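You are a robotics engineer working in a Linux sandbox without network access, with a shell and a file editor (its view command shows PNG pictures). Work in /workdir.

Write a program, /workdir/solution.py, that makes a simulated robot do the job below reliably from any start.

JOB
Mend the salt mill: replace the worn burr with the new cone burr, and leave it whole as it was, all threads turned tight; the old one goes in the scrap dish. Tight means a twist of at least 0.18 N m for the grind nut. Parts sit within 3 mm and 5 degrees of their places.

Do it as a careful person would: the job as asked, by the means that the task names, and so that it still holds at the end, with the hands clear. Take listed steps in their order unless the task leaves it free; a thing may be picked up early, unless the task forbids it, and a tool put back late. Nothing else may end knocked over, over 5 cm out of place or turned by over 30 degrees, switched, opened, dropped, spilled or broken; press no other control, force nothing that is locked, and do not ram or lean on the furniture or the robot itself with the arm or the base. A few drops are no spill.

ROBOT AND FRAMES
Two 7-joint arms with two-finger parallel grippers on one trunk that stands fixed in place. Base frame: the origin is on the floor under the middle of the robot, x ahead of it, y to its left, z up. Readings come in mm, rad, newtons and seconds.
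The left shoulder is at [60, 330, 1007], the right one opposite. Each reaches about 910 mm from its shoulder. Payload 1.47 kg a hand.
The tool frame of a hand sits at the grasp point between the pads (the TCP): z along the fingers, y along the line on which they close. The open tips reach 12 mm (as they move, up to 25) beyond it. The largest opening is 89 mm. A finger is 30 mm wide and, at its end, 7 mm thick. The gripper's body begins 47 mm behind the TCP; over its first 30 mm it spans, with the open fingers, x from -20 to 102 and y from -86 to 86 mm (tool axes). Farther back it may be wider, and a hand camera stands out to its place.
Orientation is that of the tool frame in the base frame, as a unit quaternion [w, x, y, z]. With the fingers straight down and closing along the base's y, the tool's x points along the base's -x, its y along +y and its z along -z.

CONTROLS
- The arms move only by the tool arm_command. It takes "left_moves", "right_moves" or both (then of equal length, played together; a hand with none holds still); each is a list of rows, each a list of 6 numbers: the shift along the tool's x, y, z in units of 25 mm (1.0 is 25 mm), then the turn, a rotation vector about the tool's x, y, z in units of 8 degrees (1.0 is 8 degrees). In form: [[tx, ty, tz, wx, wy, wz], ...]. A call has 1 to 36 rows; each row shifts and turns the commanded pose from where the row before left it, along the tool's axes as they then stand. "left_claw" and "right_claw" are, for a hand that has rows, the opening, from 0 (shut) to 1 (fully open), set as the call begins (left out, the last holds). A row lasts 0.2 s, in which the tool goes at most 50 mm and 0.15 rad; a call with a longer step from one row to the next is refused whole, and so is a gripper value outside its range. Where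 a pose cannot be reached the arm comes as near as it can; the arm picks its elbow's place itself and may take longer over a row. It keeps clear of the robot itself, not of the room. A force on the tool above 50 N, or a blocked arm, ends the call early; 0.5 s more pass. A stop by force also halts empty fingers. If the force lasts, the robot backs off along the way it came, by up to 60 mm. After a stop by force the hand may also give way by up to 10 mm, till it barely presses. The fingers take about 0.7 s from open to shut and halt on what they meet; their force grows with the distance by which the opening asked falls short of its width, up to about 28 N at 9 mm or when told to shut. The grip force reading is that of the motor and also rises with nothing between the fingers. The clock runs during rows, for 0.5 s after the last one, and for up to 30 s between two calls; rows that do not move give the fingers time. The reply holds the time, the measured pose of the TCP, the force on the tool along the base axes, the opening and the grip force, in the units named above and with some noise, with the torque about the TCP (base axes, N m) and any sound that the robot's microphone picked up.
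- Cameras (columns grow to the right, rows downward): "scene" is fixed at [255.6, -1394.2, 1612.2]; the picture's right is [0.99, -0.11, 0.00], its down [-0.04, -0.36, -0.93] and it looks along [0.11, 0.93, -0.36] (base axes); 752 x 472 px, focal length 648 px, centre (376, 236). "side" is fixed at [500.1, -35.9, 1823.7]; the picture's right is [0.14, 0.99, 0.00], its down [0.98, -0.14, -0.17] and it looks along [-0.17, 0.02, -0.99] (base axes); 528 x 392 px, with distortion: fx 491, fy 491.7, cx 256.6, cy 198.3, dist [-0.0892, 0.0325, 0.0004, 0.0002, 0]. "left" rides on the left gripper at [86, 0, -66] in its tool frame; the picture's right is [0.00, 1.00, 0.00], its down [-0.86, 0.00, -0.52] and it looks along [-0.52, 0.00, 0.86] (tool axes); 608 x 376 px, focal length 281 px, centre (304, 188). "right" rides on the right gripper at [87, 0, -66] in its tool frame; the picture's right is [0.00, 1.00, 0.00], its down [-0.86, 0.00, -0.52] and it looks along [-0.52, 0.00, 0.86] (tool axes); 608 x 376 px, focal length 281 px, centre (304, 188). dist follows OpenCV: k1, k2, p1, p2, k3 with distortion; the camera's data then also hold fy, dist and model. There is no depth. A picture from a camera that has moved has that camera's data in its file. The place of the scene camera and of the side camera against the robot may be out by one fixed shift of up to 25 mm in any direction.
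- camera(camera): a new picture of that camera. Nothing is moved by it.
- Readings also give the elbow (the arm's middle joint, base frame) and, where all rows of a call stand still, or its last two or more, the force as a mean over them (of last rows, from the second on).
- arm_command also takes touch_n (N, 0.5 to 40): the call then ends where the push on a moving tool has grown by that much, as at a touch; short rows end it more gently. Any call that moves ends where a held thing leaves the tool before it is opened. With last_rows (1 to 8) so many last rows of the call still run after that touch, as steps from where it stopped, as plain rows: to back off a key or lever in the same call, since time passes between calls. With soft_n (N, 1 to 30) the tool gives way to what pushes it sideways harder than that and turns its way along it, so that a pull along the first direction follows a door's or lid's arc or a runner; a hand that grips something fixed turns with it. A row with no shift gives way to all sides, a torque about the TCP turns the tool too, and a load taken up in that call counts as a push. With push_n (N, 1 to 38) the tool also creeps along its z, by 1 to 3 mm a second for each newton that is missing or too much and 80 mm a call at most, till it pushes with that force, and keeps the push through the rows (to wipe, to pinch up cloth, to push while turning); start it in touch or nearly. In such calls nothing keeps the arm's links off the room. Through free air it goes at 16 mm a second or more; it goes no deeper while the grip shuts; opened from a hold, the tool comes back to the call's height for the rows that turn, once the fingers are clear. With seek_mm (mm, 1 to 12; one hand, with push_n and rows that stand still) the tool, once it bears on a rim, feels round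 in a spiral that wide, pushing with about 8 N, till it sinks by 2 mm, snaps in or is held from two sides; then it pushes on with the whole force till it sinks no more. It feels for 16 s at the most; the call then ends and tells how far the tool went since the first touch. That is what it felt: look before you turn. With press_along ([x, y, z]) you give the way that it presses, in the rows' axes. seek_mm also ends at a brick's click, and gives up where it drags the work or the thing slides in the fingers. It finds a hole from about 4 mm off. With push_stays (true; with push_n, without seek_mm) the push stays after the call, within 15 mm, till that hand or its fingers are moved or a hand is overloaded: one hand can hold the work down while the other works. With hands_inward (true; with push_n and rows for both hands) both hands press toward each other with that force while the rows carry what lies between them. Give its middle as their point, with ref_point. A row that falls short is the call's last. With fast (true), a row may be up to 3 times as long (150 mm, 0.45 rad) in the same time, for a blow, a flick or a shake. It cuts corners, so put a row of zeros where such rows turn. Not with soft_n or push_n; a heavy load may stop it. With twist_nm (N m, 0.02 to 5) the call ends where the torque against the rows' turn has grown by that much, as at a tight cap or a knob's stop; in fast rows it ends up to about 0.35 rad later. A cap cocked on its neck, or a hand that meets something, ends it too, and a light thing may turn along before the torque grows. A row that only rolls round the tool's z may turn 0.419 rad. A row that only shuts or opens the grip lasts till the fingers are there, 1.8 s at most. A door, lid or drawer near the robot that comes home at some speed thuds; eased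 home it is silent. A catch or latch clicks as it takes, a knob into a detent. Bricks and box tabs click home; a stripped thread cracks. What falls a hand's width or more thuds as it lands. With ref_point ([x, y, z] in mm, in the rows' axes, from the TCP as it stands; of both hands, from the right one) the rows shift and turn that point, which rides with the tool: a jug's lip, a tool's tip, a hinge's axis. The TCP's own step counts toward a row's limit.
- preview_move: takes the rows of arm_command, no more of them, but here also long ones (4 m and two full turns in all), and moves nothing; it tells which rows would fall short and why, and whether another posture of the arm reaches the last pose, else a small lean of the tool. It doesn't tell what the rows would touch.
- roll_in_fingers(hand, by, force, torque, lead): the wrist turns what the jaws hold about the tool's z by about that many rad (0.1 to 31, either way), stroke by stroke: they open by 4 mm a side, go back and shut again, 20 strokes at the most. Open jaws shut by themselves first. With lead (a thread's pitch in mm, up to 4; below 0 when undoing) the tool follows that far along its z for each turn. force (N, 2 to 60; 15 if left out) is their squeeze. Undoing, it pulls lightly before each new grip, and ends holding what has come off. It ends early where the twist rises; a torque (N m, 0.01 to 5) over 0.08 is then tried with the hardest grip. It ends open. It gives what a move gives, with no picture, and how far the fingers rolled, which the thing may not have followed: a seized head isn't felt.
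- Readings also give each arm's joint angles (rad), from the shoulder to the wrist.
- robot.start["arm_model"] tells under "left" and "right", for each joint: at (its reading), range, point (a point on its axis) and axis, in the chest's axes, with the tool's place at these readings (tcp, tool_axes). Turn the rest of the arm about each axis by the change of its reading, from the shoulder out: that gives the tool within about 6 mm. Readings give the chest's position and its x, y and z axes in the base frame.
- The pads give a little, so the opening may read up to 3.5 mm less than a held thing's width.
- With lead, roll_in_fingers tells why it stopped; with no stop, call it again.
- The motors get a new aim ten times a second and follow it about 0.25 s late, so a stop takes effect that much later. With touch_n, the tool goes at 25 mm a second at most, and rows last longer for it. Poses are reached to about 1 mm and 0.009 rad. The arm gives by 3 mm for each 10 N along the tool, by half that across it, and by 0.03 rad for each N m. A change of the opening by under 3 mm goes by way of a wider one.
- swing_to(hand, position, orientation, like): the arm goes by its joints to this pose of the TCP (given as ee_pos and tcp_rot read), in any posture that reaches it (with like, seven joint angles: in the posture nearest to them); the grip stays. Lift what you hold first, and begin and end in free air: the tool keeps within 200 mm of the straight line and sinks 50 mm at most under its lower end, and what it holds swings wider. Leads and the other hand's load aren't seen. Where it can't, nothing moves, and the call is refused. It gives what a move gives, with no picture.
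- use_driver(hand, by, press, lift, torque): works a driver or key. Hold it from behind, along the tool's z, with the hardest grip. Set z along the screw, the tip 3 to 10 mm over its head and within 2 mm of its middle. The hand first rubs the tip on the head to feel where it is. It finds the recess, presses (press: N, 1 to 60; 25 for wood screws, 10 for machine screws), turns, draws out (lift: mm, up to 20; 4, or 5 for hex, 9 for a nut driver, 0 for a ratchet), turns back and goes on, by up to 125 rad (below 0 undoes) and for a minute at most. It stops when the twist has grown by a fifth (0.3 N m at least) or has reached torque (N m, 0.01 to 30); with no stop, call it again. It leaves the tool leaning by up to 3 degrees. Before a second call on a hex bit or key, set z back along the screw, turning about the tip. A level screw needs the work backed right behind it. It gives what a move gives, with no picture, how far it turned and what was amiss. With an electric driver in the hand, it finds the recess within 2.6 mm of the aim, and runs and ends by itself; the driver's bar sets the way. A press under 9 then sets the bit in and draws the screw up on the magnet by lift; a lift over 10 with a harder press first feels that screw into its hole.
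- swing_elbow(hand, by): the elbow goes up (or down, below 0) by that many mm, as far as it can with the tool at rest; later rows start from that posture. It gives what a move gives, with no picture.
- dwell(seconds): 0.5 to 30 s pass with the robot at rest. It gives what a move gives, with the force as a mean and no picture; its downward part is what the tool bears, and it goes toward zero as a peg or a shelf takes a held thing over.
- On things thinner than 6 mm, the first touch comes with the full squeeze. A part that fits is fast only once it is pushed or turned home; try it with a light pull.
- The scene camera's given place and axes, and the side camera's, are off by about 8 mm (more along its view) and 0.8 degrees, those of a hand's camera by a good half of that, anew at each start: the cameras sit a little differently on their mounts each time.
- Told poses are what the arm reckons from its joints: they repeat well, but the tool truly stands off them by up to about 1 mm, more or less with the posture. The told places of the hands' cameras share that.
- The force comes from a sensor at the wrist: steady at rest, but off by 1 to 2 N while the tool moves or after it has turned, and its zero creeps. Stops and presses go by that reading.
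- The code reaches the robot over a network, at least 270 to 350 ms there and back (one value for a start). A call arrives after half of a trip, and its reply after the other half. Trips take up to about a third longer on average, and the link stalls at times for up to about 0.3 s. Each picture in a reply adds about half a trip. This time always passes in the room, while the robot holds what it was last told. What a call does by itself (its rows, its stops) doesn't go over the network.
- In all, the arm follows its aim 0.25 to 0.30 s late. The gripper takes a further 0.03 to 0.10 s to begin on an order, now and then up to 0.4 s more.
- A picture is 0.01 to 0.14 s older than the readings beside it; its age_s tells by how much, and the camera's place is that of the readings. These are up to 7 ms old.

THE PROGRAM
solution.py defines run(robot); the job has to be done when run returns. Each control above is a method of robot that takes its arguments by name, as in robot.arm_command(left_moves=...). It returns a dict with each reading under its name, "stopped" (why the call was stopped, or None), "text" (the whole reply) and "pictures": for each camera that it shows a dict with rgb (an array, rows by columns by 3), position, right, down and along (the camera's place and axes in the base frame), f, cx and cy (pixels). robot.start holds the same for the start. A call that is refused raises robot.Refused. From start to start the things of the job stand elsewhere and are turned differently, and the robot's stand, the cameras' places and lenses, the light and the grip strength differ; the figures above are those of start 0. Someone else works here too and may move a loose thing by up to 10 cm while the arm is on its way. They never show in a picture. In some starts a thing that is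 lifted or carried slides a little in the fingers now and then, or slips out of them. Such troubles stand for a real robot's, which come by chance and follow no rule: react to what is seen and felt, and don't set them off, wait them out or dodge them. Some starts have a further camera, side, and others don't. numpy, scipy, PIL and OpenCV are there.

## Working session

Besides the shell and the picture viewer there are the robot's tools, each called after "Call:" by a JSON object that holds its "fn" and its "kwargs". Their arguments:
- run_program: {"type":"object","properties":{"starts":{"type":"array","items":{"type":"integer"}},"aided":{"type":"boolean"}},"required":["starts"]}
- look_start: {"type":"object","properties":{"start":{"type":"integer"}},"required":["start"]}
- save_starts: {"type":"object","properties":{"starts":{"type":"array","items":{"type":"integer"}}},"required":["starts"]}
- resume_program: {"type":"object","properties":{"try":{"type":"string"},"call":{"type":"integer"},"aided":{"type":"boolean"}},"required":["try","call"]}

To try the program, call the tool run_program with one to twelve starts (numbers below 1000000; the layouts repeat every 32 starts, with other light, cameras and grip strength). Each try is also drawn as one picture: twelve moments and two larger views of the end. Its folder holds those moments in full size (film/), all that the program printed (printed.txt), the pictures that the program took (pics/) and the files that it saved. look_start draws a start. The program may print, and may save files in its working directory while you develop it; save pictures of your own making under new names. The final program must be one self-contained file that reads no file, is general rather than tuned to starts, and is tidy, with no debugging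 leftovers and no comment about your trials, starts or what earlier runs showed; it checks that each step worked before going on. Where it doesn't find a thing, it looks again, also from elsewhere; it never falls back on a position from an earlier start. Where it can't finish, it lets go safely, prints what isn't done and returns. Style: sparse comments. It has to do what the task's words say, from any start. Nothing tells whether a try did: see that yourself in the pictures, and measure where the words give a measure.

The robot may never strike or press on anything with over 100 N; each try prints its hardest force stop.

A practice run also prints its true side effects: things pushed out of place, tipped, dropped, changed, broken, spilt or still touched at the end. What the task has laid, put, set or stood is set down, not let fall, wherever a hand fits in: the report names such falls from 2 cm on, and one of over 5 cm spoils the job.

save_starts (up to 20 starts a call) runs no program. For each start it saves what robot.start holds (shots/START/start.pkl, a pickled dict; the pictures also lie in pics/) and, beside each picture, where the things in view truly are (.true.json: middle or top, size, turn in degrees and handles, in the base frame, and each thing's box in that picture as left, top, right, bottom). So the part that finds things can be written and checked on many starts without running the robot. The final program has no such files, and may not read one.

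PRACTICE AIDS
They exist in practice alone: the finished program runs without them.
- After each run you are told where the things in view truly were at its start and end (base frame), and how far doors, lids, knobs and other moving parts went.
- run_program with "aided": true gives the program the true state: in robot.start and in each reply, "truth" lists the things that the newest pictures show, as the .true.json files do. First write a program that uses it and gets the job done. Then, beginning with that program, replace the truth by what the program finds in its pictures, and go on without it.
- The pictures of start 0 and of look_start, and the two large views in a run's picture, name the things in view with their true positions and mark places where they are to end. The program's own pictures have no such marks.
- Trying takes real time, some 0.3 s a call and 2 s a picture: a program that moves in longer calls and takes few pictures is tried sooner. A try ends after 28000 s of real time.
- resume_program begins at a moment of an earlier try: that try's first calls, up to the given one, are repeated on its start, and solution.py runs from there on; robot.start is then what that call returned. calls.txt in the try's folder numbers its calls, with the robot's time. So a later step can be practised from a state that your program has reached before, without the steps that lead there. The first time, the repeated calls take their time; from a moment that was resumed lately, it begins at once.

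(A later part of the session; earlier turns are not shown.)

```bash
    result = least_squares(misfit, np.zeros(8), x_scale=[1, 1, 1, 0.005, 0.005, 0.005, 1, 1], loss='soft_l1')
    return result.x[:6], guess + [*result.x[6:], 0], np.abs(result.fun[:-6]).max()


class Arm:
    """One arm, moved by the place, yaw and pitch of its tool."""

    def __init__(self, robot, side, readings):
        self.robot, self.side, self.readings = robot, side, readings
        joints = np.array(robot.start['arm_model'][side]['point']) + robot.start['chest position']
        self.shoulder = joints[0]
        self.span = np.linalg.norm(joints[3] - joints[1]) + np.linalg.norm(joints[5] - joints[3])
        self.yaw, self.pitch, self.load = 0.0, 0.0, None
        self.sync()

    def read(self, name):
        return self.readings[f'{self.side}_{name}']

    @property
    def pos(self):
        return np.array(self.read('ee_pos'), float)

    @property
    def axes(self):
        return Rotation.from_quat(np.roll(self.read('tcp_rot'), -1)).as_matrix()

    def sync(self):
        self.aim, self.goal, self.aim_axes = self.pos, self.pos, self.axes
        yaw = np.degrees(np.arctan2(-self.axes[0, 1], self.axes[1, 1]))
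        self.yaw = yaw + 360 * round((self.yaw - yaw) / 360)

    def bearing(self, pos):
        return np.degrees(np.arctan2(pos[1] - self.shoulder[1], pos[0] - self.shoulder[0]))

    def slack(self, pos, axes):
        """How much farther the arm could stretch at this pose."""
        wrist = pos - 247 * axes[:, 2] - self.shoulder
        along = wrist @ axes[:, 2]
        return self.span - 12 - np.hypot(np.linalg.norm(wrist - along * axes[:, 2]) - 76, along)

    def leaned(self, pos, axes):
        """The axes, tipped outward just enough to bring the place within reach."""
        about = heading(self.bearing(pos) - 90)
        for lean in np.radians(np.arange(0, 50, 0.5)):
            tipped = Rotation.from_rotvec(about * lean).as_matrix() @ axes
            if self.slack(pos, tipped) >= 0:
                break
        return tipped

    def send(self, rows, width=None, **options):
        options[f'{self.side}_moves'] = [[float(value) for value in row] for row in rows]
        if width is not None:
            options[f'{self.side}_claw'] = float(np.clip(width / OPEN, 0, 1))
        reply = self.robot.arm_command(**options)
        self.readings.update(reply)
        if reply['stopped']:
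            self.sync()
        if self.load and ('left the tool' in (reply['stopped'] or '') or not self.grips(self.load)):
            raise Dropped
        return reply

    def go(self, pos=None, yaw=None, pitch=None, width=None, step=35.0, wait=0, rest=0, loaded=False, **options):
        """Moves in a straight line, between rows of standing still. In free air a small miss is made up next time."""
        pos = self.goal if pos is None else np.array(pos, float)
        start = np.array([self.yaw, self.pitch])
        angles = np.array([self.yaw if yaw is None else yaw, self.pitch if pitch is None else pitch])
        distance = np.linalg.norm(pos - self.aim)
        rolling = distance < 2 and angles[1] == 0 == self.pitch and self.slack(pos, tool_axes(0)) > 0
        count = int(np.ceil(max(distance / step, np.linalg.norm(angles - start) / (22 if rolling else 7), 1)))
        rows, origin = [STILL] * wait, self.aim
        for t in np.arange(1, count + 1) / count:
            place = origin + t * (pos - origin)
            axes = self.leaned(place, tool_axes(*start + t * (angles - start)))
            turn = Rotation.from_matrix(self.aim_axes.T @ axes).as_rotvec()
            limit = 0.41 if rolling and np.linalg.norm(turn[:2]) < 1e-4 else 0.145
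            pieces = int(np.linalg.norm(turn) / limit) + 1
            for _ in range(pieces):
                rows.append([*self.aim_axes.T @ (place - self.aim) / pieces / 25, *np.degrees(turn) / pieces / 8])
                self.aim_axes = self.aim_axes @ Rotation.from_rotvec(turn / pieces).as_matrix()
            self.aim, self.aim_axes = place, axes
        rows += [STILL] * rest
        self.goal, (self.yaw, self.pitch) = pos, angles
        for first in range(0, len(rows), 36):
            reply = self.send(rows[first:first + 36], width, **options)
            if reply['stopped']:
                if not options:
                    raise Stuck(f'the {self.side} arm was stopped on its way')
                return reply
        if not loaded and not options:
            miss, twist = self.pos - self.aim, Rotation.from_matrix(self.aim_axes.T @ self.axes).as_rotvec()
            gain = 1.0 if np.linalg.norm(miss) > 2.5 else 0.6
            self.aim = self.aim + gain * miss
            self.aim_axes = self.aim_axes @ Rotation.from_rotvec(gain * twist).as_matrix()
        return reply

    def settle(self):
        for _ in range(3):
            if np.linalg.norm(self.pos - self.goal) > 0.5:
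                self.go(rest=1)

    def grip(self, width):
        self.send([STILL], width)

    def grips(self, part):
        return abs(self.read('grip_width') + 0.5 - 2 * part.radius) < 3.5

    def push(self, force, rows=6):
        reply = self.send([STILL] * rows, push_n=force)
        self.sync()
        self.aim = self.aim - 0.72 * max(self.read('contact_force')[2], 0) * UP
        return reply

    def comes_loose(self, lift):
        """Whether what is gripped follows a light pull; if not, the hand goes back."""
        self.go(rest=2, loaded=True)
        before, bearing = self.pos[2], self.read('mean force')[2]
        self.go(self.goal + lift * UP, rest=3, loaded=True)
        if bearing - self.read('mean force')[2] < 2.5 and self.pos[2] - before > 0.55 * lift:
            return True
        self.go(self.goal - lift * UP, loaded=True)
        return False

    def square_elbow(self):
        """Brings the elbow into the plane of shoulder and hand, away from the other arm."""
        bearing = np.radians(self.bearing(self.pos))
        like = [bearing - 0.1, 0.25, 0.1, 1.35, 0.0, 1.55, bearing - np.radians(self.yaw) - np.pi]
        try:
            self.readings.update(self.robot.swing_to(hand=self.side, position=self.read('ee_pos'),
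                                                     orientation=self.read('tcp_rot'), like=[float(q) for q in like]))
        except self.robot.Refused:
            return
        self.sync()


class Job:
    def __init__(self, robot):
        self.robot, self.readings = robot, dict(robot.start)
        self.holder, self.hand = Arm(robot, 'left', self.readings), Arm(robot, 'right', self.readings)
        self.mount = np.zeros(6)
        self.mill = self.dish = self.lettering = None
        self.spots = self.room = self.clutter = None
        self.stack, self.loose = [WORN, NUT, CAP], {}
        self.in_hand = None
        self.holding = False
        self.undone = 0.0

    # Looking

    def look(self):
        reply = self.robot.camera(camera='right')
        self.readings.update(reply)
        hand = self.hand
        return View(reply['pictures']['right'], hand.pos, hand.axes, hand.read('grip_width'), self.mount)

    def pause(self, seconds):
        self.readings.update(self.robot.dwell(seconds=seconds))

    def sweep(self, x):
        """Pictures along the counter, with the fingers shut to hide little."""
        for y in (100, -100, -300):
            self.travel(at((x, y), 250), min(0, self.hand.bearing((x, y)) - 25), width=0)
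            yield self.look()

    def look_round(self, xy):
        """Pictures of a place from above and then from several sides."""
        for shift, turn in (((0, 0), 0), ((0, -80), 0), ((-70, 70), 60), ((-70, -20), -70), ((-110, 0), 130)):
            self.travel(at(xy + shift, CRUISE + 15), WORK_YAW + turn)
            yield self.look()

    def survey(self):
        self.park_holder()
        views, centre = [], (620, -100)
        for x in (450, 550, 380):
            views += self.sweep(x)
            self.mill = find_mill(views, centre, (280, 420))
            if self.mill is not None and self.calibrate(views):
                break
        else:
            raise Stuck('the mill was not found')
        for x in (None, 550, 380):
            views += self.sweep(x) if x else []
            self.dish = find_dish(views, centre, (300, 460))
            top, score = max((view.fit(face(NEW), at(centre, NEW.height), (240, 380)) for view in views
                              if view.eye[2] > COUNTER + 280), key=lambda found: found[1])
            if self.dish is not None and score > SURE:
                break
        else:
            raise Stuck('the scrap dish or the new burr was not found')
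        self.loose[NEW] = top[:2]
        self.spots, self.room, self.clutter = map_counter(views, centre, self.things())

    def calibrate(self, views):
        """Works out how the camera sits from pictures of the cap's top, and adds these to the views."""
        top, new, pixels = at(self.mill, self.top_height(CAP)), [], []
        for yaw, ahead, aside, height in ((-95, 20, 0, 225), (-95, 0, 40, 190), (-188, 10, -80, 255),
                                          (-188, 0, 0, 185), (-275, 10, -35, 195), (-275, 50, 50, 250)):
            self.travel(at(top, height) - ahead * heading(yaw) + aside * heading(yaw + 90), yaw, width=OPEN)
            view = self.look()
            spot, score = view.fit_in_depth(face(CAP), top, 16 if new else 30, np.arange(-10, 11, 4))
            if score > LIKELY:
                top = top if new else at(spot, self.top_height(CAP))
                new.append(view)
                pixels.append(view.project(spot))
        if len(new) < 5:
            return False
        for _ in range(2):
            self.mount[:], top, misfit = calibrate(new, pixels, top)
            pixels = [view.project(view.fit(face(CAP), top, 3)[0]) for view in new]
        self.mill = top[:2]
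        views += new
        return misfit < 1.5

    def top_height(self, part):
        return NUT_HOME if part is NUT and not self.undone else part.rest + part.height

    def sight_mill(self, view, half):
        """Where a picture shows the mill near its known place, or None."""
        if CAP in self.stack:
            outline = face(CAP, self.top_height(CAP))
        else:
            toward = view.eye[:2] - self.mill
            outline = np.vstack([arc(*edge, np.arctan2(toward[1], toward[0]), 1.75, 30) for edge in RING_EDGES])
        spot, score = view.fit(outline, at(self.mill), half)
        return spot[:2] if score > LIKELY else None

    def mill_in_place(self):
        spot = self.sight_mill(self.look(), 8)
        return spot is not None and apart(spot, self.mill) < 3.5

    def centre_on_mill(self):
        """Crosses two lines of sight to the mill's axis; where it has gone, looks round for it."""
        for _ in range(4):
            across, spots = [], []
            for turn in sorted((45, -45), key=lambda turn: abs(WORK_YAW + turn - self.hand.yaw)):
                self.travel(at(self.mill, CRUISE), WORK_YAW + turn)
                view = self.look()
                spot = self.sight_mill(view, 22)
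                if spot is not None:
                    self.mill = spot
                    across.append(np.cross(at(spot) - view.eye, UP)[:2])
                    spots.append(spot)
            if len(spots) == 2 and apart(*spots) < 4:
                self.mill = np.linalg.solve(across, np.sum(np.multiply(across, spots), 1))
                return view
            if len(spots) < 2 and not self.holding:
                self.pause(2)
                found = find_mill(list(self.look_round(self.mill)), self.mill, 150)
                self.mill = self.mill if found is None else found
        raise Stuck('the mill was lost from sight')

    def height_on_mill(self, part, view):
        """How high a picture shows the part's top on the mill's axis, or None."""
        levels = part.rest + part.height + np.arange(-10, 30, 0.25)
        scores = [view.fit(face(part), at(self.mill, level), 0.5)[1] for level in levels]
        return levels[np.argmax(scores)] if max(scores) > LIKELY else None

    def sight(self, part, view, xy, half, least=LIKELY):
        """Where a picture shows a part standing on the counter, or None."""
        others = [at(place, other.height) for other, place in self.loose.items() if other is not part]
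        top, score = view.fit(face(part), at(xy, part.height), half, others)
        if score < least or part.hole and (share([view], rusty, top + rings([7, 10])) > 0.5) != (part is WORN):
            return None
        return top[:2]

    def find(self, part):
        for view in self.look_round(self.loose[part]):
            spot = self.sight(part, view, self.loose[part], 130, SURE)
            if spot is not None:
                return spot
        for x in (450, 560):
            for view in self.sweep(x):
                spot = self.sight(part, view, (x + 130, self.hand.pos[1]), (210, 300), SURE)
                if spot is not None:
                    return spot
        raise Stuck(f'the {part.name} was not found standing on the counter')

    # Planning

    def things(self, but=None):
        """The job's things as upright cylinders."""
        top = (CAP.radius, self.top_height(CAP)) if CAP in self.stack else (NUT.radius, NUT.rest + NUT.height)
        things = [(*self.mill, MILL_RADIUS, RING_TOP), (*self.mill, *top), (*self.dish, DISH_RADIUS, DISH_HEIGHT)]
        things += [(*xy, part.radius, part.height) for part, xy in self.loose.items() if part is not but]
        return np.array(things)

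    @staticmethod
    def grasp(part, top, yaw, pitch):
        """The TCP for gripping a part just under its top, with the fingertips off what it stands on."""
        axes = tool_axes(yaw, pitch)
        tcp = top - 6 * UP - (part.sink + 6) * axes[:, 2]
        lowest = tcp[2] + 25.3 * axes[2, 2] - 15 * abs(axes[2, 0])
        return tcp + max(0, top[2] - part.height + 2.5 - lowest) * UP

    def best_angles(self, part, top, pitches=(0, 8, -8, 16, -16, 24, -24, 32, -32)):
        """The yaw and pitch that reach a part with the most room round the hand and the least lean."""
        points, choices = hand_points(2 * part.radius + 22), []
        obstacles = np.vstack([self.things(but=part), self.clutter])
        obstacles = obstacles[apart(obstacles, top) < 250]
        for pitch in pitches:
            for yaw in self.hand.bearing(top) - np.arange(30, 330, 10):
                tcp, axes = self.grasp(part, top, yaw, pitch), tool_axes(yaw, pitch)
                if self.hand.slack(tcp, axes) > 5:
                    gap = clearance(points @ axes.T + tcp, obstacles) if len(obstacles) else np.inf
                    worth = min(gap, 20) + 3 * min(gap - 4, 0) - 0.5 * abs(pitch) - 8 * bool(pitch)
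                    choices.append((worth - 0.02 * abs(yaw - WORK_YAW), yaw, pitch))
        if not choices:
            raise Stuck(f'the {part.name} is out of reach')
        return max(choices)[1:]

    def free_spot(self, part):
        """A roomy place within easy reach, on the side of the mill away from the holding arm."""
        spots, room = self.spots[::2, ::2].reshape(-1, 3), self.room[::2, ::2].ravel()
        things = self.things(but=part)
        gap = np.minimum((apart(spots[:, None], things) - things[:, 2]).min(1), self.mill[1] - spots[:, 1] - 70)
        worth = np.minimum(gap - part.radius, 55) + np.minimum(room - part.radius, 75) - 0.1 * apart(spots, self.mill)
        for index in np.argsort(-worth):
            if min(gap[index], room[index]) < part.radius + 20:
                break
            if self.hand.slack(spots[index] + CRUISE * UP, tool_axes(0)) > 15:
                return spots[index, :2]
        raise Stuck(f'there is no room to put the {part.name} down')

    # Moving

    def travel(self, pos, yaw, pitch=0.0, width=None):
        """Takes the working hand up, over everything on the counter, and down to a pose."""
        hand, level = self.hand, max(COUNTER + CRUISE, pos[2])
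        if hand.goal[2] < level - 3:
            hand.go([*hand.goal[:2], level], step=25)
        hand.go([*pos[:2], level], yaw, pitch, width, step=30)
        if pos[2] < level:
            hand.go(pos, step=25)

    def park_holder(self):
        self.holder.go(at((330, 380), 260), 0, 0, OPEN)

    def hold_mill(self):
        holder, points = self.holder, hand_points(OPEN)

        def grip_place(yaw):
            return at(self.mill, HOLD_HEIGHT) - 8 * heading(yaw)

        def worth(yaw):
            path = [points @ tool_axes(yaw, HOLD_PITCH).T + grip_place(yaw) - back * heading(yaw) for back in (0, 40, 80)]
            return min(clearance(np.vstack(path), self.things()[2:]), 10) - 0.05 * abs(yaw - HOLD_YAW)

        self.travel(at(self.mill, 250) - 40 * heading(self.hand.bearing(self.mill)), WORK_YAW, width=OPEN)
        self.hand.square_elbow()
        for _ in range(4):
            self.centre_on_mill()
            self.hand.go(yaw=WORK_YAW)
            yaw = max(HOLD_YAW + np.arange(-36, 25, 12), key=worth)
            place, back = grip_place(yaw), -heading(yaw)
            holder.go(at((place[0] - 110, max(place[1] + 120, 150)), 200), yaw, HOLD_PITCH, OPEN)
            self.holding = True
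            holder.go(place + 130 * back + 50 * UP)
            holder.go(place + 75 * back)
            if self.mill_in_place():
                holder.go(place, step=15)
                holder.settle()
                if self.mill_in_place():
                    holder.grip(0)
                    if abs(holder.read('grip_width') - 55) < 4.5:
                        self.centre_on_mill()
                        return
            self.release_mill()
        raise Stuck('the mill could not be taken hold of')

    def release_mill(self):
        if self.holding:
            holder, back = self.holder, -heading(self.holder.yaw)
            holder.grip(OPEN)
            holder.go(holder.goal + 75 * back, step=20)
            holder.go(holder.goal + 40 * back + 100 * UP)
            self.park_holder()
            self.holding = False

    def take(self, part, top):
        """Shuts the fingers on a part whose top is at the given place; tells whether they have it."""
        self.hand.grip(0)
        if self.hand.grips(part):
            self.hand.load, self.in_hand = part, self.hand.axes.T @ (top - self.hand.pos)
        return self.hand.load is part

    def let_go(self, part):
        hand = self.hand
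        hand.load = None
        hand.grip(2 * part.radius + 18)
        hand.go(hand.goal + (32 + part.height / 2) * UP, step=15)

    def carrying_pose(self, xy, height, yaw, pitch=0.0):
        """The TCP that brings the underside of the carried part to a height over a place."""
        return at(xy, height + self.hand.load.height) - tool_axes(yaw, pitch) @ self.in_hand

    def underside(self):
        return (self.hand.pos + self.hand.axes @ self.in_hand)[2] - COUNTER - self.hand.load.height

    def check_grip(self):
        """Follows the carried part where it has slid in the fingers."""
        hand, view = self.hand, self.look()
        outline, top = face(hand.load), hand.pos + hand.axes @ self.in_hand
        spot, score = view.fit(outline, top, 2)
        if score < LIKELY or apart(spot, top) > 1.2:
            spot, score = view.fit_in_depth(outline, top, 14, np.arange(-8, 4, 0.5))
            if score > LIKELY:
                self.in_hand = hand.axes.T @ (spot - hand.pos)
        return view

    def pick(self, part):
        """Picks a part off the counter, with a fresh look at each stage of the approach."""
        hand, width = self.hand, 2 * part.radius + 22
        for _ in range(6):
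            self.travel(at(self.loose[part], CRUISE + 15), WORK_YAW, width=width)
            self.loose[part] = self.find(part)
            yaw, pitch = self.best_angles(part, at(self.loose[part], part.height))
            self.travel(self.grasp(part, at(self.loose[part], part.height + 32 - part.sink), yaw, pitch), yaw, pitch, width)
            spot = self.sight(part, self.look(), self.loose[part], 10)
            if spot is not None and apart(spot, self.loose[part]) < 6:
                self.loose[part] = spot
                blocked = hand.go(self.grasp(part, at(spot, part.height), yaw, pitch), step=5, touch_n=4)['stopped']
                hand.settle()
                again = None if blocked else self.sight(part, self.look(), spot, 6)
                if again is not None and apart(again, spot) < 2.5:
                    if self.take(part, at(spot, part.height)):
                        top = self.sight(part, self.look(), spot, 4)
                        along = hand.axes.T @ (at(spot if top is None else top, part.height) - hand.pos)
                        self.in_hand[1] = along[1]
                        del self.loose[part]
                        return
                    hand.grip(width)
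            hand.go(hand.goal + 45 * UP, step=15)
            self.pause(2)
        raise Stuck(f'the {part.name} could not be picked up')

    def set_down(self, xy, floor, yaw, pitch):
        """Lowers the carried part until it touches, and lets go of it there."""
        hand, part = self.hand, self.hand.load
        self.travel(self.carrying_pose(xy, floor + 16, yaw, pitch), yaw, pitch)
        hand.go(self.carrying_pose(xy, floor - 7, yaw, pitch), step=3, touch_n=2)
        self.let_go(part)

    def park(self, part):
        xy, pitch = self.free_spot(part), self.hand.pitch
        yaw, _ = self.best_angles(part, at(xy, part.height), [pitch]) if pitch else (WORK_YAW, 0)
        self.set_down(xy, 0.0, yaw, pitch)
        spot = self.sight(part, self.look(), xy, 12)
        self.loose[part] = xy if spot is None else spot

    def fetch(self, part):
        """Ends with the part in an upright hand, by way of a better place if it takes a lean to get at it."""
        self.release_mill()
        self.pick(part)
        if self.hand.pitch:
            self.park(part)
            self.pick(part)

    def recover(self):
        """Notes where a part that slipped out has to be looked for."""
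        hand, part = self.hand, self.hand.load
        hand.load, fell_at = None, hand.pos[:2]
        self.travel(at(fell_at, CRUISE), hand.yaw, width=OPEN)
        self.pause(2)
        self.release_mill()
        if part in self.stack:
            self.stack.remove(part)
        if apart(fell_at, self.mill) < 15:
            self.stack.append(part)
            try:
                if self.height_on_mill(part, self.centre_on_mill()) is not None:
                    return
            except Stuck:
                pass
            self.stack.remove(part)
        self.loose[part] = fell_at

    # The steps of the job

    def grip_on_mill(self, part):
        top = at(self.mill, self.top_height(part))
        self.travel(at(self.mill, CRUISE), WORK_YAW, width=2 * part.radius + 18)
        self.hand.go(top + part.sink * UP, step=15)
        self.hand.settle()
        if not self.take(part, top):
            raise Stuck(f'the {part.name} could not be gripped on the mill')

    def lift_off(self, part):
        hand = self.hand
        hand.go(hand.goal + 20 * UP, step=3, loaded=True)
        hand.go(at(hand.goal, CRUISE), step=8, loaded=True)
        self.stack.remove(part)

    def remove_cap(self):
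        if CAP in self.stack:
            self.hold_mill()
            view = self.look()
            self.lettering = view.lettering(at(self.mill, self.top_height(CAP)))
            self.grip_on_mill(CAP)
            self.lift_off(CAP)
            self.park(CAP)

    def stroke(self, top, sense, **options):
        """Takes a new grip on the nut and turns it, following the thread; sense 1 undoes it."""
        hand = self.hand
        hand.go(at(self.mill, top + NUT.sink), WORK_YAW - sense * STROKE / 2, width=40, wait=2)
        hand.grip(0)
        if not hand.grips(NUT):
            raise Stuck('the grind nut could not be gripped on the mill')
        rise = sense * THREAD_PITCH * STROKE / 360
        return hand.go(hand.goal + rise * UP, WORK_YAW + sense * STROKE / 2, loaded=True, **options)

    def remove_nut(self):
        if NUT not in self.stack:
            return
        if self.holding:
            self.centre_on_mill()
        else:
            self.hold_mill()
        self.travel(at(self.mill, NUT_HOME + NUT.sink + 12), WORK_YAW - STROKE / 2, width=40)
        for _ in range(26):
            self.stroke(NUT_HOME + THREAD_PITCH * min(self.undone, THREAD_TURNS), 1)
            self.undone += STROKE / 360
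            if self.undone > THREAD_TURNS and self.hand.comes_loose(4.0):
                self.hand.load, self.in_hand = NUT, np.array([0, 0, NUT.sink])
                self.lift_off(NUT)
                self.park(NUT)
                return
        raise Stuck('the grind nut did not come off')

    def locate_dish(self):
        views = []
        for view in self.look_round(self.dish):
            views.append(view)
            found = find_dish(views, self.dish, 200)
            if found is not None:
                self.dish = found
                return view
        raise Stuck('the scrap dish was lost from sight')

    def worn_burr_in_dish(self):
        spots = grid(at(self.dish, 20), 42, 2.0)[..., None, :] + rings([4, 8], count=6)
        return share([self.look()], rusty, spots).max() > 0.8

    def scrap_worn_burr(self):
        if WORN in self.stack:
            if self.holding:
                self.centre_on_mill()
            else:
                self.hold_mill()
            self.grip_on_mill(WORN)
            self.lift_off(WORN)
            self.release_mill()
        else:
            self.locate_dish()
            if self.worn_burr_in_dish():
                del self.loose[WORN]
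                return
            self.pick(WORN)
        for _ in range(4):
            self.locate_dish()
            yaw, pitch = self.best_angles(WORN, at(self.dish, DISH_HEIGHT + WORN.height))
            self.travel(self.carrying_pose(self.dish, DISH_HEIGHT + 25, yaw, pitch), yaw, pitch)
            if share([self.look()], black, at(self.dish, DISH_FLOOR) + rings([28, 38])) > 0.4:
                break
            self.pause(2)
        else:
            raise Stuck('the scrap dish did not stay in place')
        self.hand.go(self.carrying_pose(self.dish, DISH_FLOOR - 8, yaw, pitch), step=3, touch_n=2)
        self.let_go(WORN)
        if not self.worn_burr_in_dish():
            raise Stuck('the worn burr is not seen in the scrap dish')

    def cap_yaw(self, view):
        """The yaw at which the carried cap reads as it did on the mill."""
        hand = self.hand
        marks = view.lettering(hand.pos + hand.axes @ self.in_hand)
        likeness = np.fft.irfft((np.fft.rfft(self.lettering) * np.fft.rfft(marks).conj()).sum(0))
        middle = hand.bearing(self.mill) - 180
        return middle + np.clip((hand.yaw + likeness.argmax() - middle + 180) % 360 - 180, -160, 160)

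    def lower_onto_mill(self, part):
        """Sets the carried part on the mill, trying a little to each side while it rests on the rim."""
        hand = self.hand
        self.centre_on_mill()
        for ahead, aside in ((0, 0), (1, 0), (-1, 0), (0, 1), (0, -1), (2, 0), (-2, 0), (1.5, 1.5), (-1.5, -1.5),
                             (1.5, -1.5), (-1.5, 1.5), (3, 0), (-3, 0)):
            view = self.check_grip()
            yaw = self.cap_yaw(view) if part is CAP else WORK_YAW
            if self.sight_mill(view, 3) is None:
                self.centre_on_mill()
            xy = at(self.mill) + ahead * heading(yaw) + aside * heading(yaw + 90)
            hand.go(self.carrying_pose(xy, max(self.underside(), part.rim + 3), yaw), yaw)
            hand.go(self.carrying_pose(xy, part.rim + 3, yaw), step=10)
            hand.settle()
            hand.go(self.carrying_pose(xy, part.rest - 4, yaw), step=2.5, touch_n=2)
            hand.push(5)
            if self.underside() < part.rim - 3:
                self.mill = (hand.pos + hand.axes @ self.in_hand)[:2]
                self.stack.append(part)
                return
            hand.go(hand.pos + 8 * UP, step=4)
        raise Stuck(f'the {part.name} would not go onto the mill')

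    def place_on_mill(self, part):
        """Brings a part onto the shaft, and sees that it lies as low as it should."""
        hand = self.hand
        for _ in range(3):
            if part in self.stack:
                self.centre_on_mill()
                self.grip_on_mill(part)
            else:
                self.fetch(part)
                self.lower_onto_mill(part)
            for _ in range(4):
                if self.underside() > part.rest + 1.5:
                    hand.push(6, 8)
            hand.go(loaded=True)
            self.let_go(part)
            height = self.height_on_mill(part, self.centre_on_mill())
            if height is not None and abs(height - part.rest - part.height) < 2.5:
                return
        raise Stuck(f'the {part.name} does not sit properly on the mill')

    def twist_home(self):
        """Turns the seated nut on in small steps until the fingers slip; gives the greatest twist felt."""
        hand, greatest = self.hand, 0.0

        def twist():
            return (hand.read('ft_torque')[2] - self.holder.read('ft_torque')[2]) / 2

        hand.go(at(self.mill, NUT_HOME + NUT.sink), WORK_YAW + 50, width=40, wait=2, rest=2)
        zero = twist()
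        hand.grip(0)
        for _ in range(25):
            hand.go(yaw=hand.yaw - 4, loaded=True)
            felt = twist() - zero
            greatest = max(greatest, felt)
            if greatest > 0.38 or greatest > 0.26 and felt < greatest - 0.05:
                break
        return greatest

    def tighten_nut(self):
        self.hold_mill()
        top = NUT.rest + NUT.height
        self.travel(at(self.mill, top + NUT.sink + 12), WORK_YAW + STROKE / 2, width=40)
        for _ in range(30):
            stopped = self.stroke(top, -1, twist_nm=0.15)['stopped']
            top = max(top - THREAD_PITCH * STROKE / 360, NUT_HOME)
            if stopped and top < NUT_HOME + 1 and self.twist_home() > 0.26:
                break
        else:
            raise Stuck('the grind nut did not come tight')
        self.let_go(NUT)
        height = self.height_on_mill(NUT, self.centre_on_mill())
        if height is None or height > NUT_HOME + 2:
            raise Stuck('the grind nut is not screwed right down')
        self.undone = 0.0

    def replace_cap(self):
        hand = self.hand
        for force in (18, 22, 26, 30):
            if CAP in self.stack:
                self.centre_on_mill()
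                self.grip_on_mill(CAP)
            else:
                self.fetch(CAP)
                self.lower_onto_mill(CAP)
            heard = hand.push(force, 8).get('heard')
            hand.go(loaded=True)
            fast = 'snap' in str(heard) or not hand.comes_loose(2.5)
            if not fast:
                hand.push(5)
            self.let_go(CAP)
            height = self.height_on_mill(CAP, self.centre_on_mill())
            if fast and height is not None and height < self.top_height(CAP) + 1.8:
                return
        raise Stuck('the cap did not snap on')

    def do(self, step):
        for _ in range(5):
            try:
                return step()
            except Dropped:
                self.recover()
        raise Stuck('parts keep slipping out of the fingers')

    def withdraw(self):
        """Puts down whatever is carried and takes both hands away."""
        hand = self.hand
        try:
            if hand.load and hand.load not in self.stack:
                self.park(hand.load)
        except Dropped:
            pass
        hand.load = None
        hand.grip(min(hand.read('grip_width') + 16, OPEN))
        self.travel(at((400, -350), 280), -100)
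        self.release_mill()


def run(robot):
    job = Job(robot)
    steps = [('find the mill, the dish and the new burr', job.survey),
             ('take the cap off', job.remove_cap),
             ('unscrew the grind nut', job.remove_nut),
             ('put the worn burr in the scrap dish', job.scrap_worn_burr),
             ('fit the new burr', lambda: job.place_on_mill(NEW)),
             ('set the grind nut on', lambda: job.place_on_mill(NUT)),
             ('tighten the grind nut', job.tighten_nut),
             ('put the cap back', job.replace_cap)]
    try:
        while steps:
            job.do(steps[0][1])
            steps.pop(0)
        print('The mill is mended.')
    except (Stuck, robot.Refused) as trouble:
        print(f'Stopped: {trouble}. Not done: ' + '; '.join(name for name, _ in steps) + '.')
    try:
        job.withdraw()
    except (Stuck, robot.Refused) as trouble:
        print(f'The hands could not be taken clear: {trouble}.')
E
cat > dev.py <<'E'


# ---- practice logger ----
import json as _json, functools as _ft, traceback as _tb
_T, _LOG, _OUT = {}, [], open('dev.txt', 'w')
_NAMES = {CAP: 'mill cap', NUT: 'grind nut', WORN: 'worn burr', NEW: 'cone burr'}
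_J = [None]
np.set_printoptions(precision=1, suppress=True, linewidth=200)

def _say(*a):
    print(f"[{_J[0].readings['time']:.0f}]" if _J[0] else '', *a, file=_OUT, flush=True)

def _top(part):
    o = _T.get(_NAMES[part])
    return None if o is None else np.array(o['centre'], float) + part.height / 2 * UP

class _Robot:
    def __init__(s, r):
        s._r, s.start, s.Refused, s.rel, s.n = r, r.start, r.Refused, None, 0
        s.note(r.start)
    def note(s, r):
        t = r.get('truth') or []
        j = _J[0]
        for o in (t.get('things', []) if isinstance(t, dict) else t):
            old = _T.get(o['name']); _T[o['name']] = o
            if 'centre' not in o or not j: continue
            if j.hand.load and o['name'] == _NAMES[j.hand.load] and 'right_ee_pos' in r:
                ax = Rotation.from_quat(np.roll(r['right_tcp_rot'], -1)).as_matrix()
                rel = ax.T @ (np.array(o['centre']) - r['right_ee_pos'])
                if s.rel is not None and s.rel[0] == o['name'] and np.abs(rel - s.rel[1]).max() > 2.2:
                    _say('SLID', o['name'], s.rel[1], rel, 'tilt', o['tilt'], 'tcp', r['right_ee_pos']); s.rel = None
                if s.rel is None or s.rel[0] != o['name']: s.rel = (o['name'], rel)
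            elif old and np.linalg.norm(np.array(o['centre'][:2]) - old['centre'][:2]) > 4 and o['name'] in (*_NAMES.values(), 'salt mill', 'scrap dish'):
                _say('MOVED', o['name'], old['centre'], o['centre'], 'tilt', o['tilt'])
        if j and not j.hand.load: s.rel = None
        if r.get('heard'): _say('heard', r['heard'])
        st = r.get('stopped')
        if st and 'changed by' not in st and 'torque grew' not in st: _say('STOP', st[:160])
        return r
    def __getattr__(s, k):
        def f(**kw):
            s.n += 1
            try: return s.note(getattr(s._r, k)(**kw))
            except s.Refused as e:
                _say('REFUSED', k, str(e)[:200]); raise
        return f

def _wrap(cls, name, after=None, before=None):
    fn = getattr(cls, name)
    @_ft.wraps(fn)
    def w(self, *a, **k):
        if before: before(self, *a)
        r = fn(self, *a, **k)
        if after: after(self, r, *a)
        return r
    setattr(cls, name, w)

def _err(xy, name):
    return (np.array(xy[:2]) - _T[name]['centre'][:2]) if name in _T else np.array(xy[:2])

def _look(j, v):
    st = [f.name for f in _tb.extract_stack() if f.name not in ('w', '_look', 'do', 'run', '<lambda>', '_run')][-3:]
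    _LOG.append(dict(tag='/'.join(st), cam='right', call=j.robot.n, time=j.readings['time'], pos=j.readings['right_ee_pos'], rot=j.readings['right_tcp_rot'], width=j.readings['right_grip_width'],
                     held=j.hand.load and j.hand.load.name, mount=list(j.mount), mill=None if j.mill is None else list(j.mill), truth={n: o for n, o in _T.items() if n in (*_NAMES.values(), 'salt mill', 'scrap dish')}))
    _json.dump(_LOG, open('log.json', 'w'))

def _inhand(j):
    t = _top(j.hand.load)
    return (j.hand.load.name, 'in_hand', j.in_hand, 'true', None if t is None else j.hand.axes.T @ (t - j.hand.pos))

_wrap(Job, '__init__', lambda j, r, *a: _J.__setitem__(0, j))
_wrap(Job, 'look', _look)
_wrap(Job, 'calibrate', lambda j, r, *a: _say('calib', r, j.mount[:3], np.degrees(j.mount[3:]), _err(j.mill, 'salt mill')))
_wrap(Job, 'survey', lambda j, r: _say('survey dish', _err(j.dish, 'scrap dish'), 'burr', _err(j.loose[NEW], 'cone burr'), 'clutter', len(j.clutter)))
_wrap(Job, 'centre_on_mill', lambda j, r: _say('  mill', _err(j.mill, 'salt mill'), 'tilt', _T.get('salt mill', {}).get('tilt')))
_wrap(Job, 'hold_mill', lambda j, r: _say('held', j.holder.read('grip_width'), round(j.holder.yaw), j.holder.read('contact_force')))
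_wrap(Job, 'height_on_mill', lambda j, r, p, v: _say('  height', p.name, r, _top(p)))
_wrap(Job, 'find', lambda j, r, p: _say('  find', p.name, _err(r, _NAMES[p])))
_wrap(Job, 'best_angles', lambda j, r, p, *a: _say('  angles', p.name, np.array(r)))
_wrap(Job, 'pick', lambda j, r, p: _say('picked', *_inhand(j)))
_wrap(Job, 'check_grip', lambda j, r: _say('  grip', *_inhand(j)))
_wrap(Job, 'park', lambda j, r, p: _say('parked', p.name, j.loose[p], _err(j.loose[p], _NAMES[p])))
_wrap(Job, 'let_go', before=lambda j, p: j.hand.load and _say('  let go', p.name, round(j.underside(), 1), j.hand.read('contact_force')))
_wrap(Job, 'locate_dish', lambda j, r: _say('  dish', _err(j.dish, 'scrap dish')))
_wrap(Job, 'twist_home', lambda j, r: _say('twist', round(r, 2), round(j.hand.yaw), _T.get('grind nut', {}).get('centre')))
_wrap(Job, 'stroke', lambda j, r, t, s, **k: r['stopped'] and _say('  stroke stop', round(t, 1), round(j.hand.yaw), j.hand.read('ft_torque')))
_wrap(Job, 'cap_yaw', lambda j, r, v: _say('  cap yaw', round(r)))
_wrap(Job, 'recover', lambda j, r: _say('RECOVER', [p.name for p in j.stack], {p.name: v for p, v in j.loose.items()}))
_wrap(Job, 'do', before=lambda j, s: _say('STEP', s.__name__, 'call', j.robot.n))
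_wrap(Arm, 'comes_loose', lambda a, r, *x: _say('  loose', r, round(_J[0].undone, 1)))
_wrap(Arm, 'push', lambda a, r, f, *x: a.load and _say('  push', f, 'from', _B[0], 'to', round(_J[0].underside(), 1), a.read('contact_force'), 'true off', None if _top(a.load) is None or 'salt mill' not in _T else a.axes[:2, :2].T @ _err(_top(a.load), 'salt mill')),
      before=lambda a, *x: a.load and _B.__setitem__(0, round(_J[0].underside(), 1)))
_B = [0]
def _go(a, r, *x):
    if not r['stopped'] and np.linalg.norm(a.pos - a.goal) > 4: _say('  short', a.side, a.goal, a.pos, round(a.yaw), round(a.pitch), a.read('joint angles'))
_wrap(Arm, 'go', _go)
_run = run
def run(robot):
    _run(_Robot(robot))
    _say('END', {n: (_T[n]['centre'], _T[n]['yaw'], _T[n]['tilt']) for n in ('salt mill', 'mill cap', 'worn burr') if n in _T})
E
cat main.py dev.py > solution.py && python -c "
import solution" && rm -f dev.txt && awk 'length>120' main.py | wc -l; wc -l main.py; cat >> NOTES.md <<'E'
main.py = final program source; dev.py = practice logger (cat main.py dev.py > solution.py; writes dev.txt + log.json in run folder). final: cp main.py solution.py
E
```

```text
2
979 main.py
```

Call:
{"fn": "run_program", "kwargs": {"starts": [14,15,16,17,18,19], "aided": true}}

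```text
start 14: the program ran to its end; ended at 286 s after 145 calls; force stops 0; side effects: sm worn broken; sm worn was dropped, not set down; picture: runs/023_start14/film.png
truly, at the start (base frame, mm): salt mill middle [607.0, -246.0, 962.0], turned -121.0 degrees; cone burr middle [720.0, -55.0, 903.0], turned -43.0 degrees; mill cap middle [607.0, -246.0, 1020.0], turned -121.0 degrees; scrap top [608.0, -33.0, 894.0], turned 24.0 degrees; scrap dish middle [608.0, -33.0, 900.0], turned 24.0 degrees
truly, at the end (base frame, mm): salt mill middle [607.0, -245.0, 962.0], turned -121.0 degrees; cone burr middle [720.0, -55.0, 903.0], turned -43.0 degrees; grind nut middle [640.0, -491.0, 897.0], turned -121.0 degrees; mill cap middle [610.0, -401.0, 915.0], turned -121.0 degrees; scrap top [608.0, -33.0, 894.0], turned 24.0 degrees
truly, parts that move: kitchen scale tare button slides from 0 (shut) to 2 (open) mm: -0 at the start, -0 to -0 on the way, -0 at the end; kettle switch turns from 0 (shut) to 14 (open) degrees: 0 at the start, 0 to 0 on the way, 0 at the end; kettle lid turns from 0 (shut) to 82 (open) degrees: -0 at the start, -0 to -0 on the way, -0 at the end; cutlery drawer slides from 0 (shut) to 420 (open) mm: 0 at the start, 0 to 0 on the way, 0 at the end; cloth drawer slides from 0 (shut) to 420 (open) mm: 0 at the start, 0 to 0 on the way, 0 at the end
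Stopped: the worn burr is not seen in the scrap dish. Not done: put the worn burr in the scrap dish; fit the new burr; set the grind nut on; tighten the grind nut; put the cap back.

start 15: the program ran to its end; ended at 304 s after 150 calls; force stops 0; side effects: none; picture: runs/023_start15/film.png
truly, at the start (base frame, mm): salt mill middle [517.0, -112.0, 962.0], turned -58.0 degrees; cone burr middle [571.0, -31.0, 903.0], turned -68.0 degrees; mill cap middle [517.0, -112.0, 1020.0], turned -58.0 degrees; scrap top [512.0, 167.0, 894.0], turned -65.0 degrees; scrap dish middle [512.0, 167.0, 900.0], turned -65.0 degrees
truly, at the end (base frame, mm): salt mill middle [518.0, -112.0, 962.0], turned -59.0 degrees; cone burr middle [571.0, -31.0, 903.0], turned -68.0 degrees; grind nut middle [561.0, -359.0, 897.0], turned -60.0 degrees; mill cap middle [520.0, -270.0, 915.0], turned -58.0 degrees; worn burr middle [510.0, -421.0, 903.0], turned -57.0 degrees; scrap top [512.0, 167.0, 894.0], turned -65.0 degrees; scrap dish middle [512.0, 167.0, 900.0], turned -65.0 degrees; cereal bowl middle [740.0, -330.0, 921.0], turned -90.0 degrees; kitchen scale tare button middle [704.0, -195.0, 909.0], slid to -0.0 (shut 0.0, open 2.0)
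truly, parts that move: kettle switch turns from 0 (shut) to 14 (open) degrees: 0 at the start, 0 to 0 on the way, 0 at the end; kettle lid turns from 0 (shut) to 82 (open) degrees: -0 at the start, -0 to -0 on the way, -0 at the end; kitchen scale tare button slides from 0 (shut) to 2 (open) mm: -0 at the start, -0 to -0 on the way, -0 at the end; cutlery drawer slides from 0 (shut) to 420 (open) mm: 0 at the start, 0 to 0 on the way, 0 at the end; cloth drawer slides from 0 (shut) to 420 (open) mm: 0 at the start, 0 to 0 on the way, 0 at the end
Stopped: the right arm was stopped on its way. Not done: put the worn burr in the scrap dish; fit the new burr; set the grind nut on; tighten the grind nut; put the cap back.

start 16: the program ran to its end; ended at 418 s after 226 calls; force stops 0; side effects: sm nut on the floor; picture: runs/023_start16/film.png
truly, at the start (base frame, mm): salt mill middle [631.0, -219.0, 962.0], turned -160.0 degrees; cone burr middle [556.0, -161.0, 903.0], turned 66.0 degrees; mill cap middle [631.0, -219.0, 1020.0], turned -160.0 degrees; scrap top [600.0, 11.0, 894.0], turned -109.0 degrees; scrap dish middle [600.0, 11.0, 900.0], turned -109.0 degrees
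truly, at the end (base frame, mm): salt mill middle [631.0, -219.0, 962.0], turned -159.0 degrees; cone burr middle [631.0, -219.0, 1008.0], turned -82.0 degrees; grind nut middle [383.0, -350.0, 7.0], turned -77.0 degrees; mill cap middle [610.0, -371.0, 915.0], turned -160.0 degrees; worn burr middle [552.0, -348.0, 903.0], turned -44.0 degrees; scrap top [600.0, 11.0, 894.0], turned -109.0 degrees; kitchen scale tare button middle [754.0, -345.0, 909.0], slid to -0.0 (shut 0.0, open 2.0)
truly, parts that move: kettle switch turns from 0 (shut) to 14 (open) degrees: 0 at the start, 0 to 0 on the way, 0 at the end; kitchen scale tare button slides from 0 (shut) to 2 (open) mm: -0 at the start, -0 to -0 on the way, -0 at the end; kettle lid turns from 0 (shut) to 82 (open) degrees: -0 at the start, -0 to -0 on the way, -0 at the end; cutlery drawer slides from 0 (shut) to 420 (open) mm: 0 at the start, 0 to 0 on the way, 0 at the end; cloth drawer slides from 0 (shut) to 420 (open) mm: 0 at the start, 0 to 0 on the way, 0 at the end; store cupboard door turns from 0 (shut) to 100 (open) degrees: 0 at the start, 0 to 0 on the way, 0 at the end
Stopped: the grind nut was not found standing on the counter. Not done: set the grind nut on; tighten the grind nut; put the cap back.

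start 17: the program ran to its end; ended at 130 s after 78 calls; force stops 0; side effects: none; picture: runs/023_start17/film.png
truly, at the start (base frame, mm): salt mill middle [609.0, -82.0, 962.0], turned -136.0 degrees; cone burr middle [681.0, -208.0, 903.0], turned -97.0 degrees; mill cap middle [609.0, -82.0, 1020.0], turned -136.0 degrees; scrap top [558.0, 93.0, 894.0], turned -128.0 degrees; scrap dish middle [558.0, 93.0, 900.0], turned -128.0 degrees
truly, at the end (base frame, mm): salt mill middle [609.0, -82.0, 962.0], turned -136.0 degrees; cone burr middle [681.0, -208.0, 903.0], turned -97.0 degrees; mill cap middle [609.0, -82.0, 1020.0], turned -136.0 degrees; scrap top [558.0, 93.0, 894.0], turned -128.0 degrees; scrap dish middle [558.0, 93.0, 900.0], turned -128.0 degrees
truly, parts that move: kettle switch turns from 0 (shut) to 14 (open) degrees: 0 at the start, 0 to 0 on the way, 0 at the end; kitchen scale tare button slides from 0 (shut) to 2 (open) mm: -0 at the start, -0 to -0 on the way, -0 at the end; kettle lid turns from 0 (shut) to 82 (open) degrees: -0 at the start, -0 to -0 on the way, -0 at the end; cutlery drawer slides from 0 (shut) to 420 (open) mm: 0 at the start, 0 to 0 on the way, 0 at the end
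Stopped: the mill was not found. Not done: find the mill, the dish and the new burr; take the cap off; unscrew the grind nut; put the worn burr in the scrap dish; fit the new burr; set the grind nut on; tighten the grind nut; put the cap back.

start 18: the program ran to its end; ended at 310 s after 154 calls; force stops 0; side effects: none; picture: runs/023_start18/film.png
truly, at the start (base frame, mm): salt mill middle [499.0, -78.0, 962.0], turned -121.0 degrees; cone burr middle [616.0, -58.0, 903.0], turned -142.0 degrees; mill cap middle [499.0, -78.0, 1020.0], turned -121.0 degrees; scrap top [503.0, 96.0, 894.0], turned -114.0 degrees; scrap dish middle [503.0, 96.0, 900.0], turned -114.0 degrees; teaspoon middle [670.0, 50.0, 897.0], turned -90.0 degrees
truly, at the end (base frame, mm): salt mill middle [499.0, -77.0, 962.0], turned -121.0 degrees; cone burr middle [616.0, -58.0, 903.0], turned -142.0 degrees; grind nut middle [581.0, -300.0, 897.0], turned -120.0 degrees; mill cap middle [510.0, -229.0, 915.0], turned -121.0 degrees; worn burr middle [500.0, -331.0, 903.0], turned -120.0 degrees; scrap top [503.0, 96.0, 894.0], turned -114.0 degrees; kitchen scale tare button middle [704.0, -245.0, 909.0], slid to -0.0 (shut 0.0, open 2.0); scrap dish middle [503.0, 96.0, 900.0], turned -114.0 degrees; cereal bowl middle [740.0, -380.0, 921.0], turned -90.0 degrees
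truly, parts that move: kettle switch turns from 0 (shut) to 14 (open) degrees: 0 at the start, 0 to 0 on the way, 0 at the end; kettle lid turns from 0 (shut) to 82 (open) degrees: -0 at the start, -0 to -0 on the way, -0 at the end; kitchen scale tare button slides from 0 (shut) to 2 (open) mm: -0 at the start, -0 to -0 on the way, -0 at the end; cutlery drawer slides from 0 (shut) to 420 (open) mm: 0 at the start, 0 to 0 on the way, 0 at the end; cloth drawer slides from 0 (shut) to 420 (open) mm: 0 at the start, 0 to 0 on the way, 0 at the end
Stopped: the scrap dish was lost from sight. Not done: put the worn burr in the scrap dish; fit the new burr; set the grind nut on; tighten the grind nut; put the cap back.

start 19: the program ran to its end; ended at 311 s after 154 calls; force stops 0; side effects: none; picture: runs/023_start19/film.png
truly, at the start (base frame, mm): salt mill middle [576.0, -21.0, 962.0], turned -98.0 degrees; cone burr middle [693.0, 72.0, 903.0], turned 6.0 degrees; mill cap middle [576.0, -21.0, 1020.0], turned -98.0 degrees; scrap top [581.0, 148.0, 894.0], turned -177.0 degrees; scrap dish middle [581.0, 148.0, 900.0], turned -177.0 degrees
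truly, at the end (base frame, mm): salt mill middle [576.0, -22.0, 962.0], turned -99.0 degrees; cone burr middle [693.0, 72.0, 903.0], turned 6.0 degrees; grind nut middle [650.0, -270.0, 897.0], turned -102.0 degrees; mill cap middle [610.0, -180.0, 915.0], turned -98.0 degrees; worn burr middle [853.0, -543.0, 910.0], turned -127.0 degrees; scrap top [581.0, 148.0, 894.0], turned -177.0 degrees; tumbler middle [950.0, -420.0, 936.0], turned -90.0 degrees; cereal bowl middle [840.0, -330.0, 921.0], turned -90.0 degrees; measuring jug middle [1100.0, -400.0, 962.0], turned 90.0 degrees; cutlery drawer middle [751.0, -373.0, 750.0], slid to 0.0 (shut 0.0, open 420.0); kitchen scale tare button middle [804.0, -195.0, 909.0], slid to -0.0 (shut 0.0, open 2.0); kitchen scale middle [890.0, -140.0, 899.0], turned -90.0 degrees; scrap dish middle [581.0, 148.0, 900.0], turned -177.0 degrees; side plate middle [1095.0, -200.0, 900.0], turned -90.0 degrees
truly, parts that move: kitchen scale tare button slides from 0 (shut) to 2 (open) mm: -0 at the start, -0 to -0 on the way, -0 at the end; kettle switch turns from 0 (shut) to 14 (open) degrees: 0 at the start, 0 to 0 on the way, 0 at the end; kettle lid turns from 0 (shut) to 82 (open) degrees: -0 at the start, -0 to -0 on the way, -0 at the end; cutlery drawer slides from 0 (shut) to 420 (open) mm: 0 at the start, 0 to 0 on the way, 0 at the end; cloth drawer slides from 0 (shut) to 420 (open) mm: 0 at the start, 0 to 0 on the way, 0 at the end
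Stopped: the right arm was stopped on its way. Not done: put the worn burr in the scrap dish; fit the new burr; set the grind nut on; tighten the grind nut; put the cap back.
The hands could not be taken clear: the right arm was stopped on its way.
```

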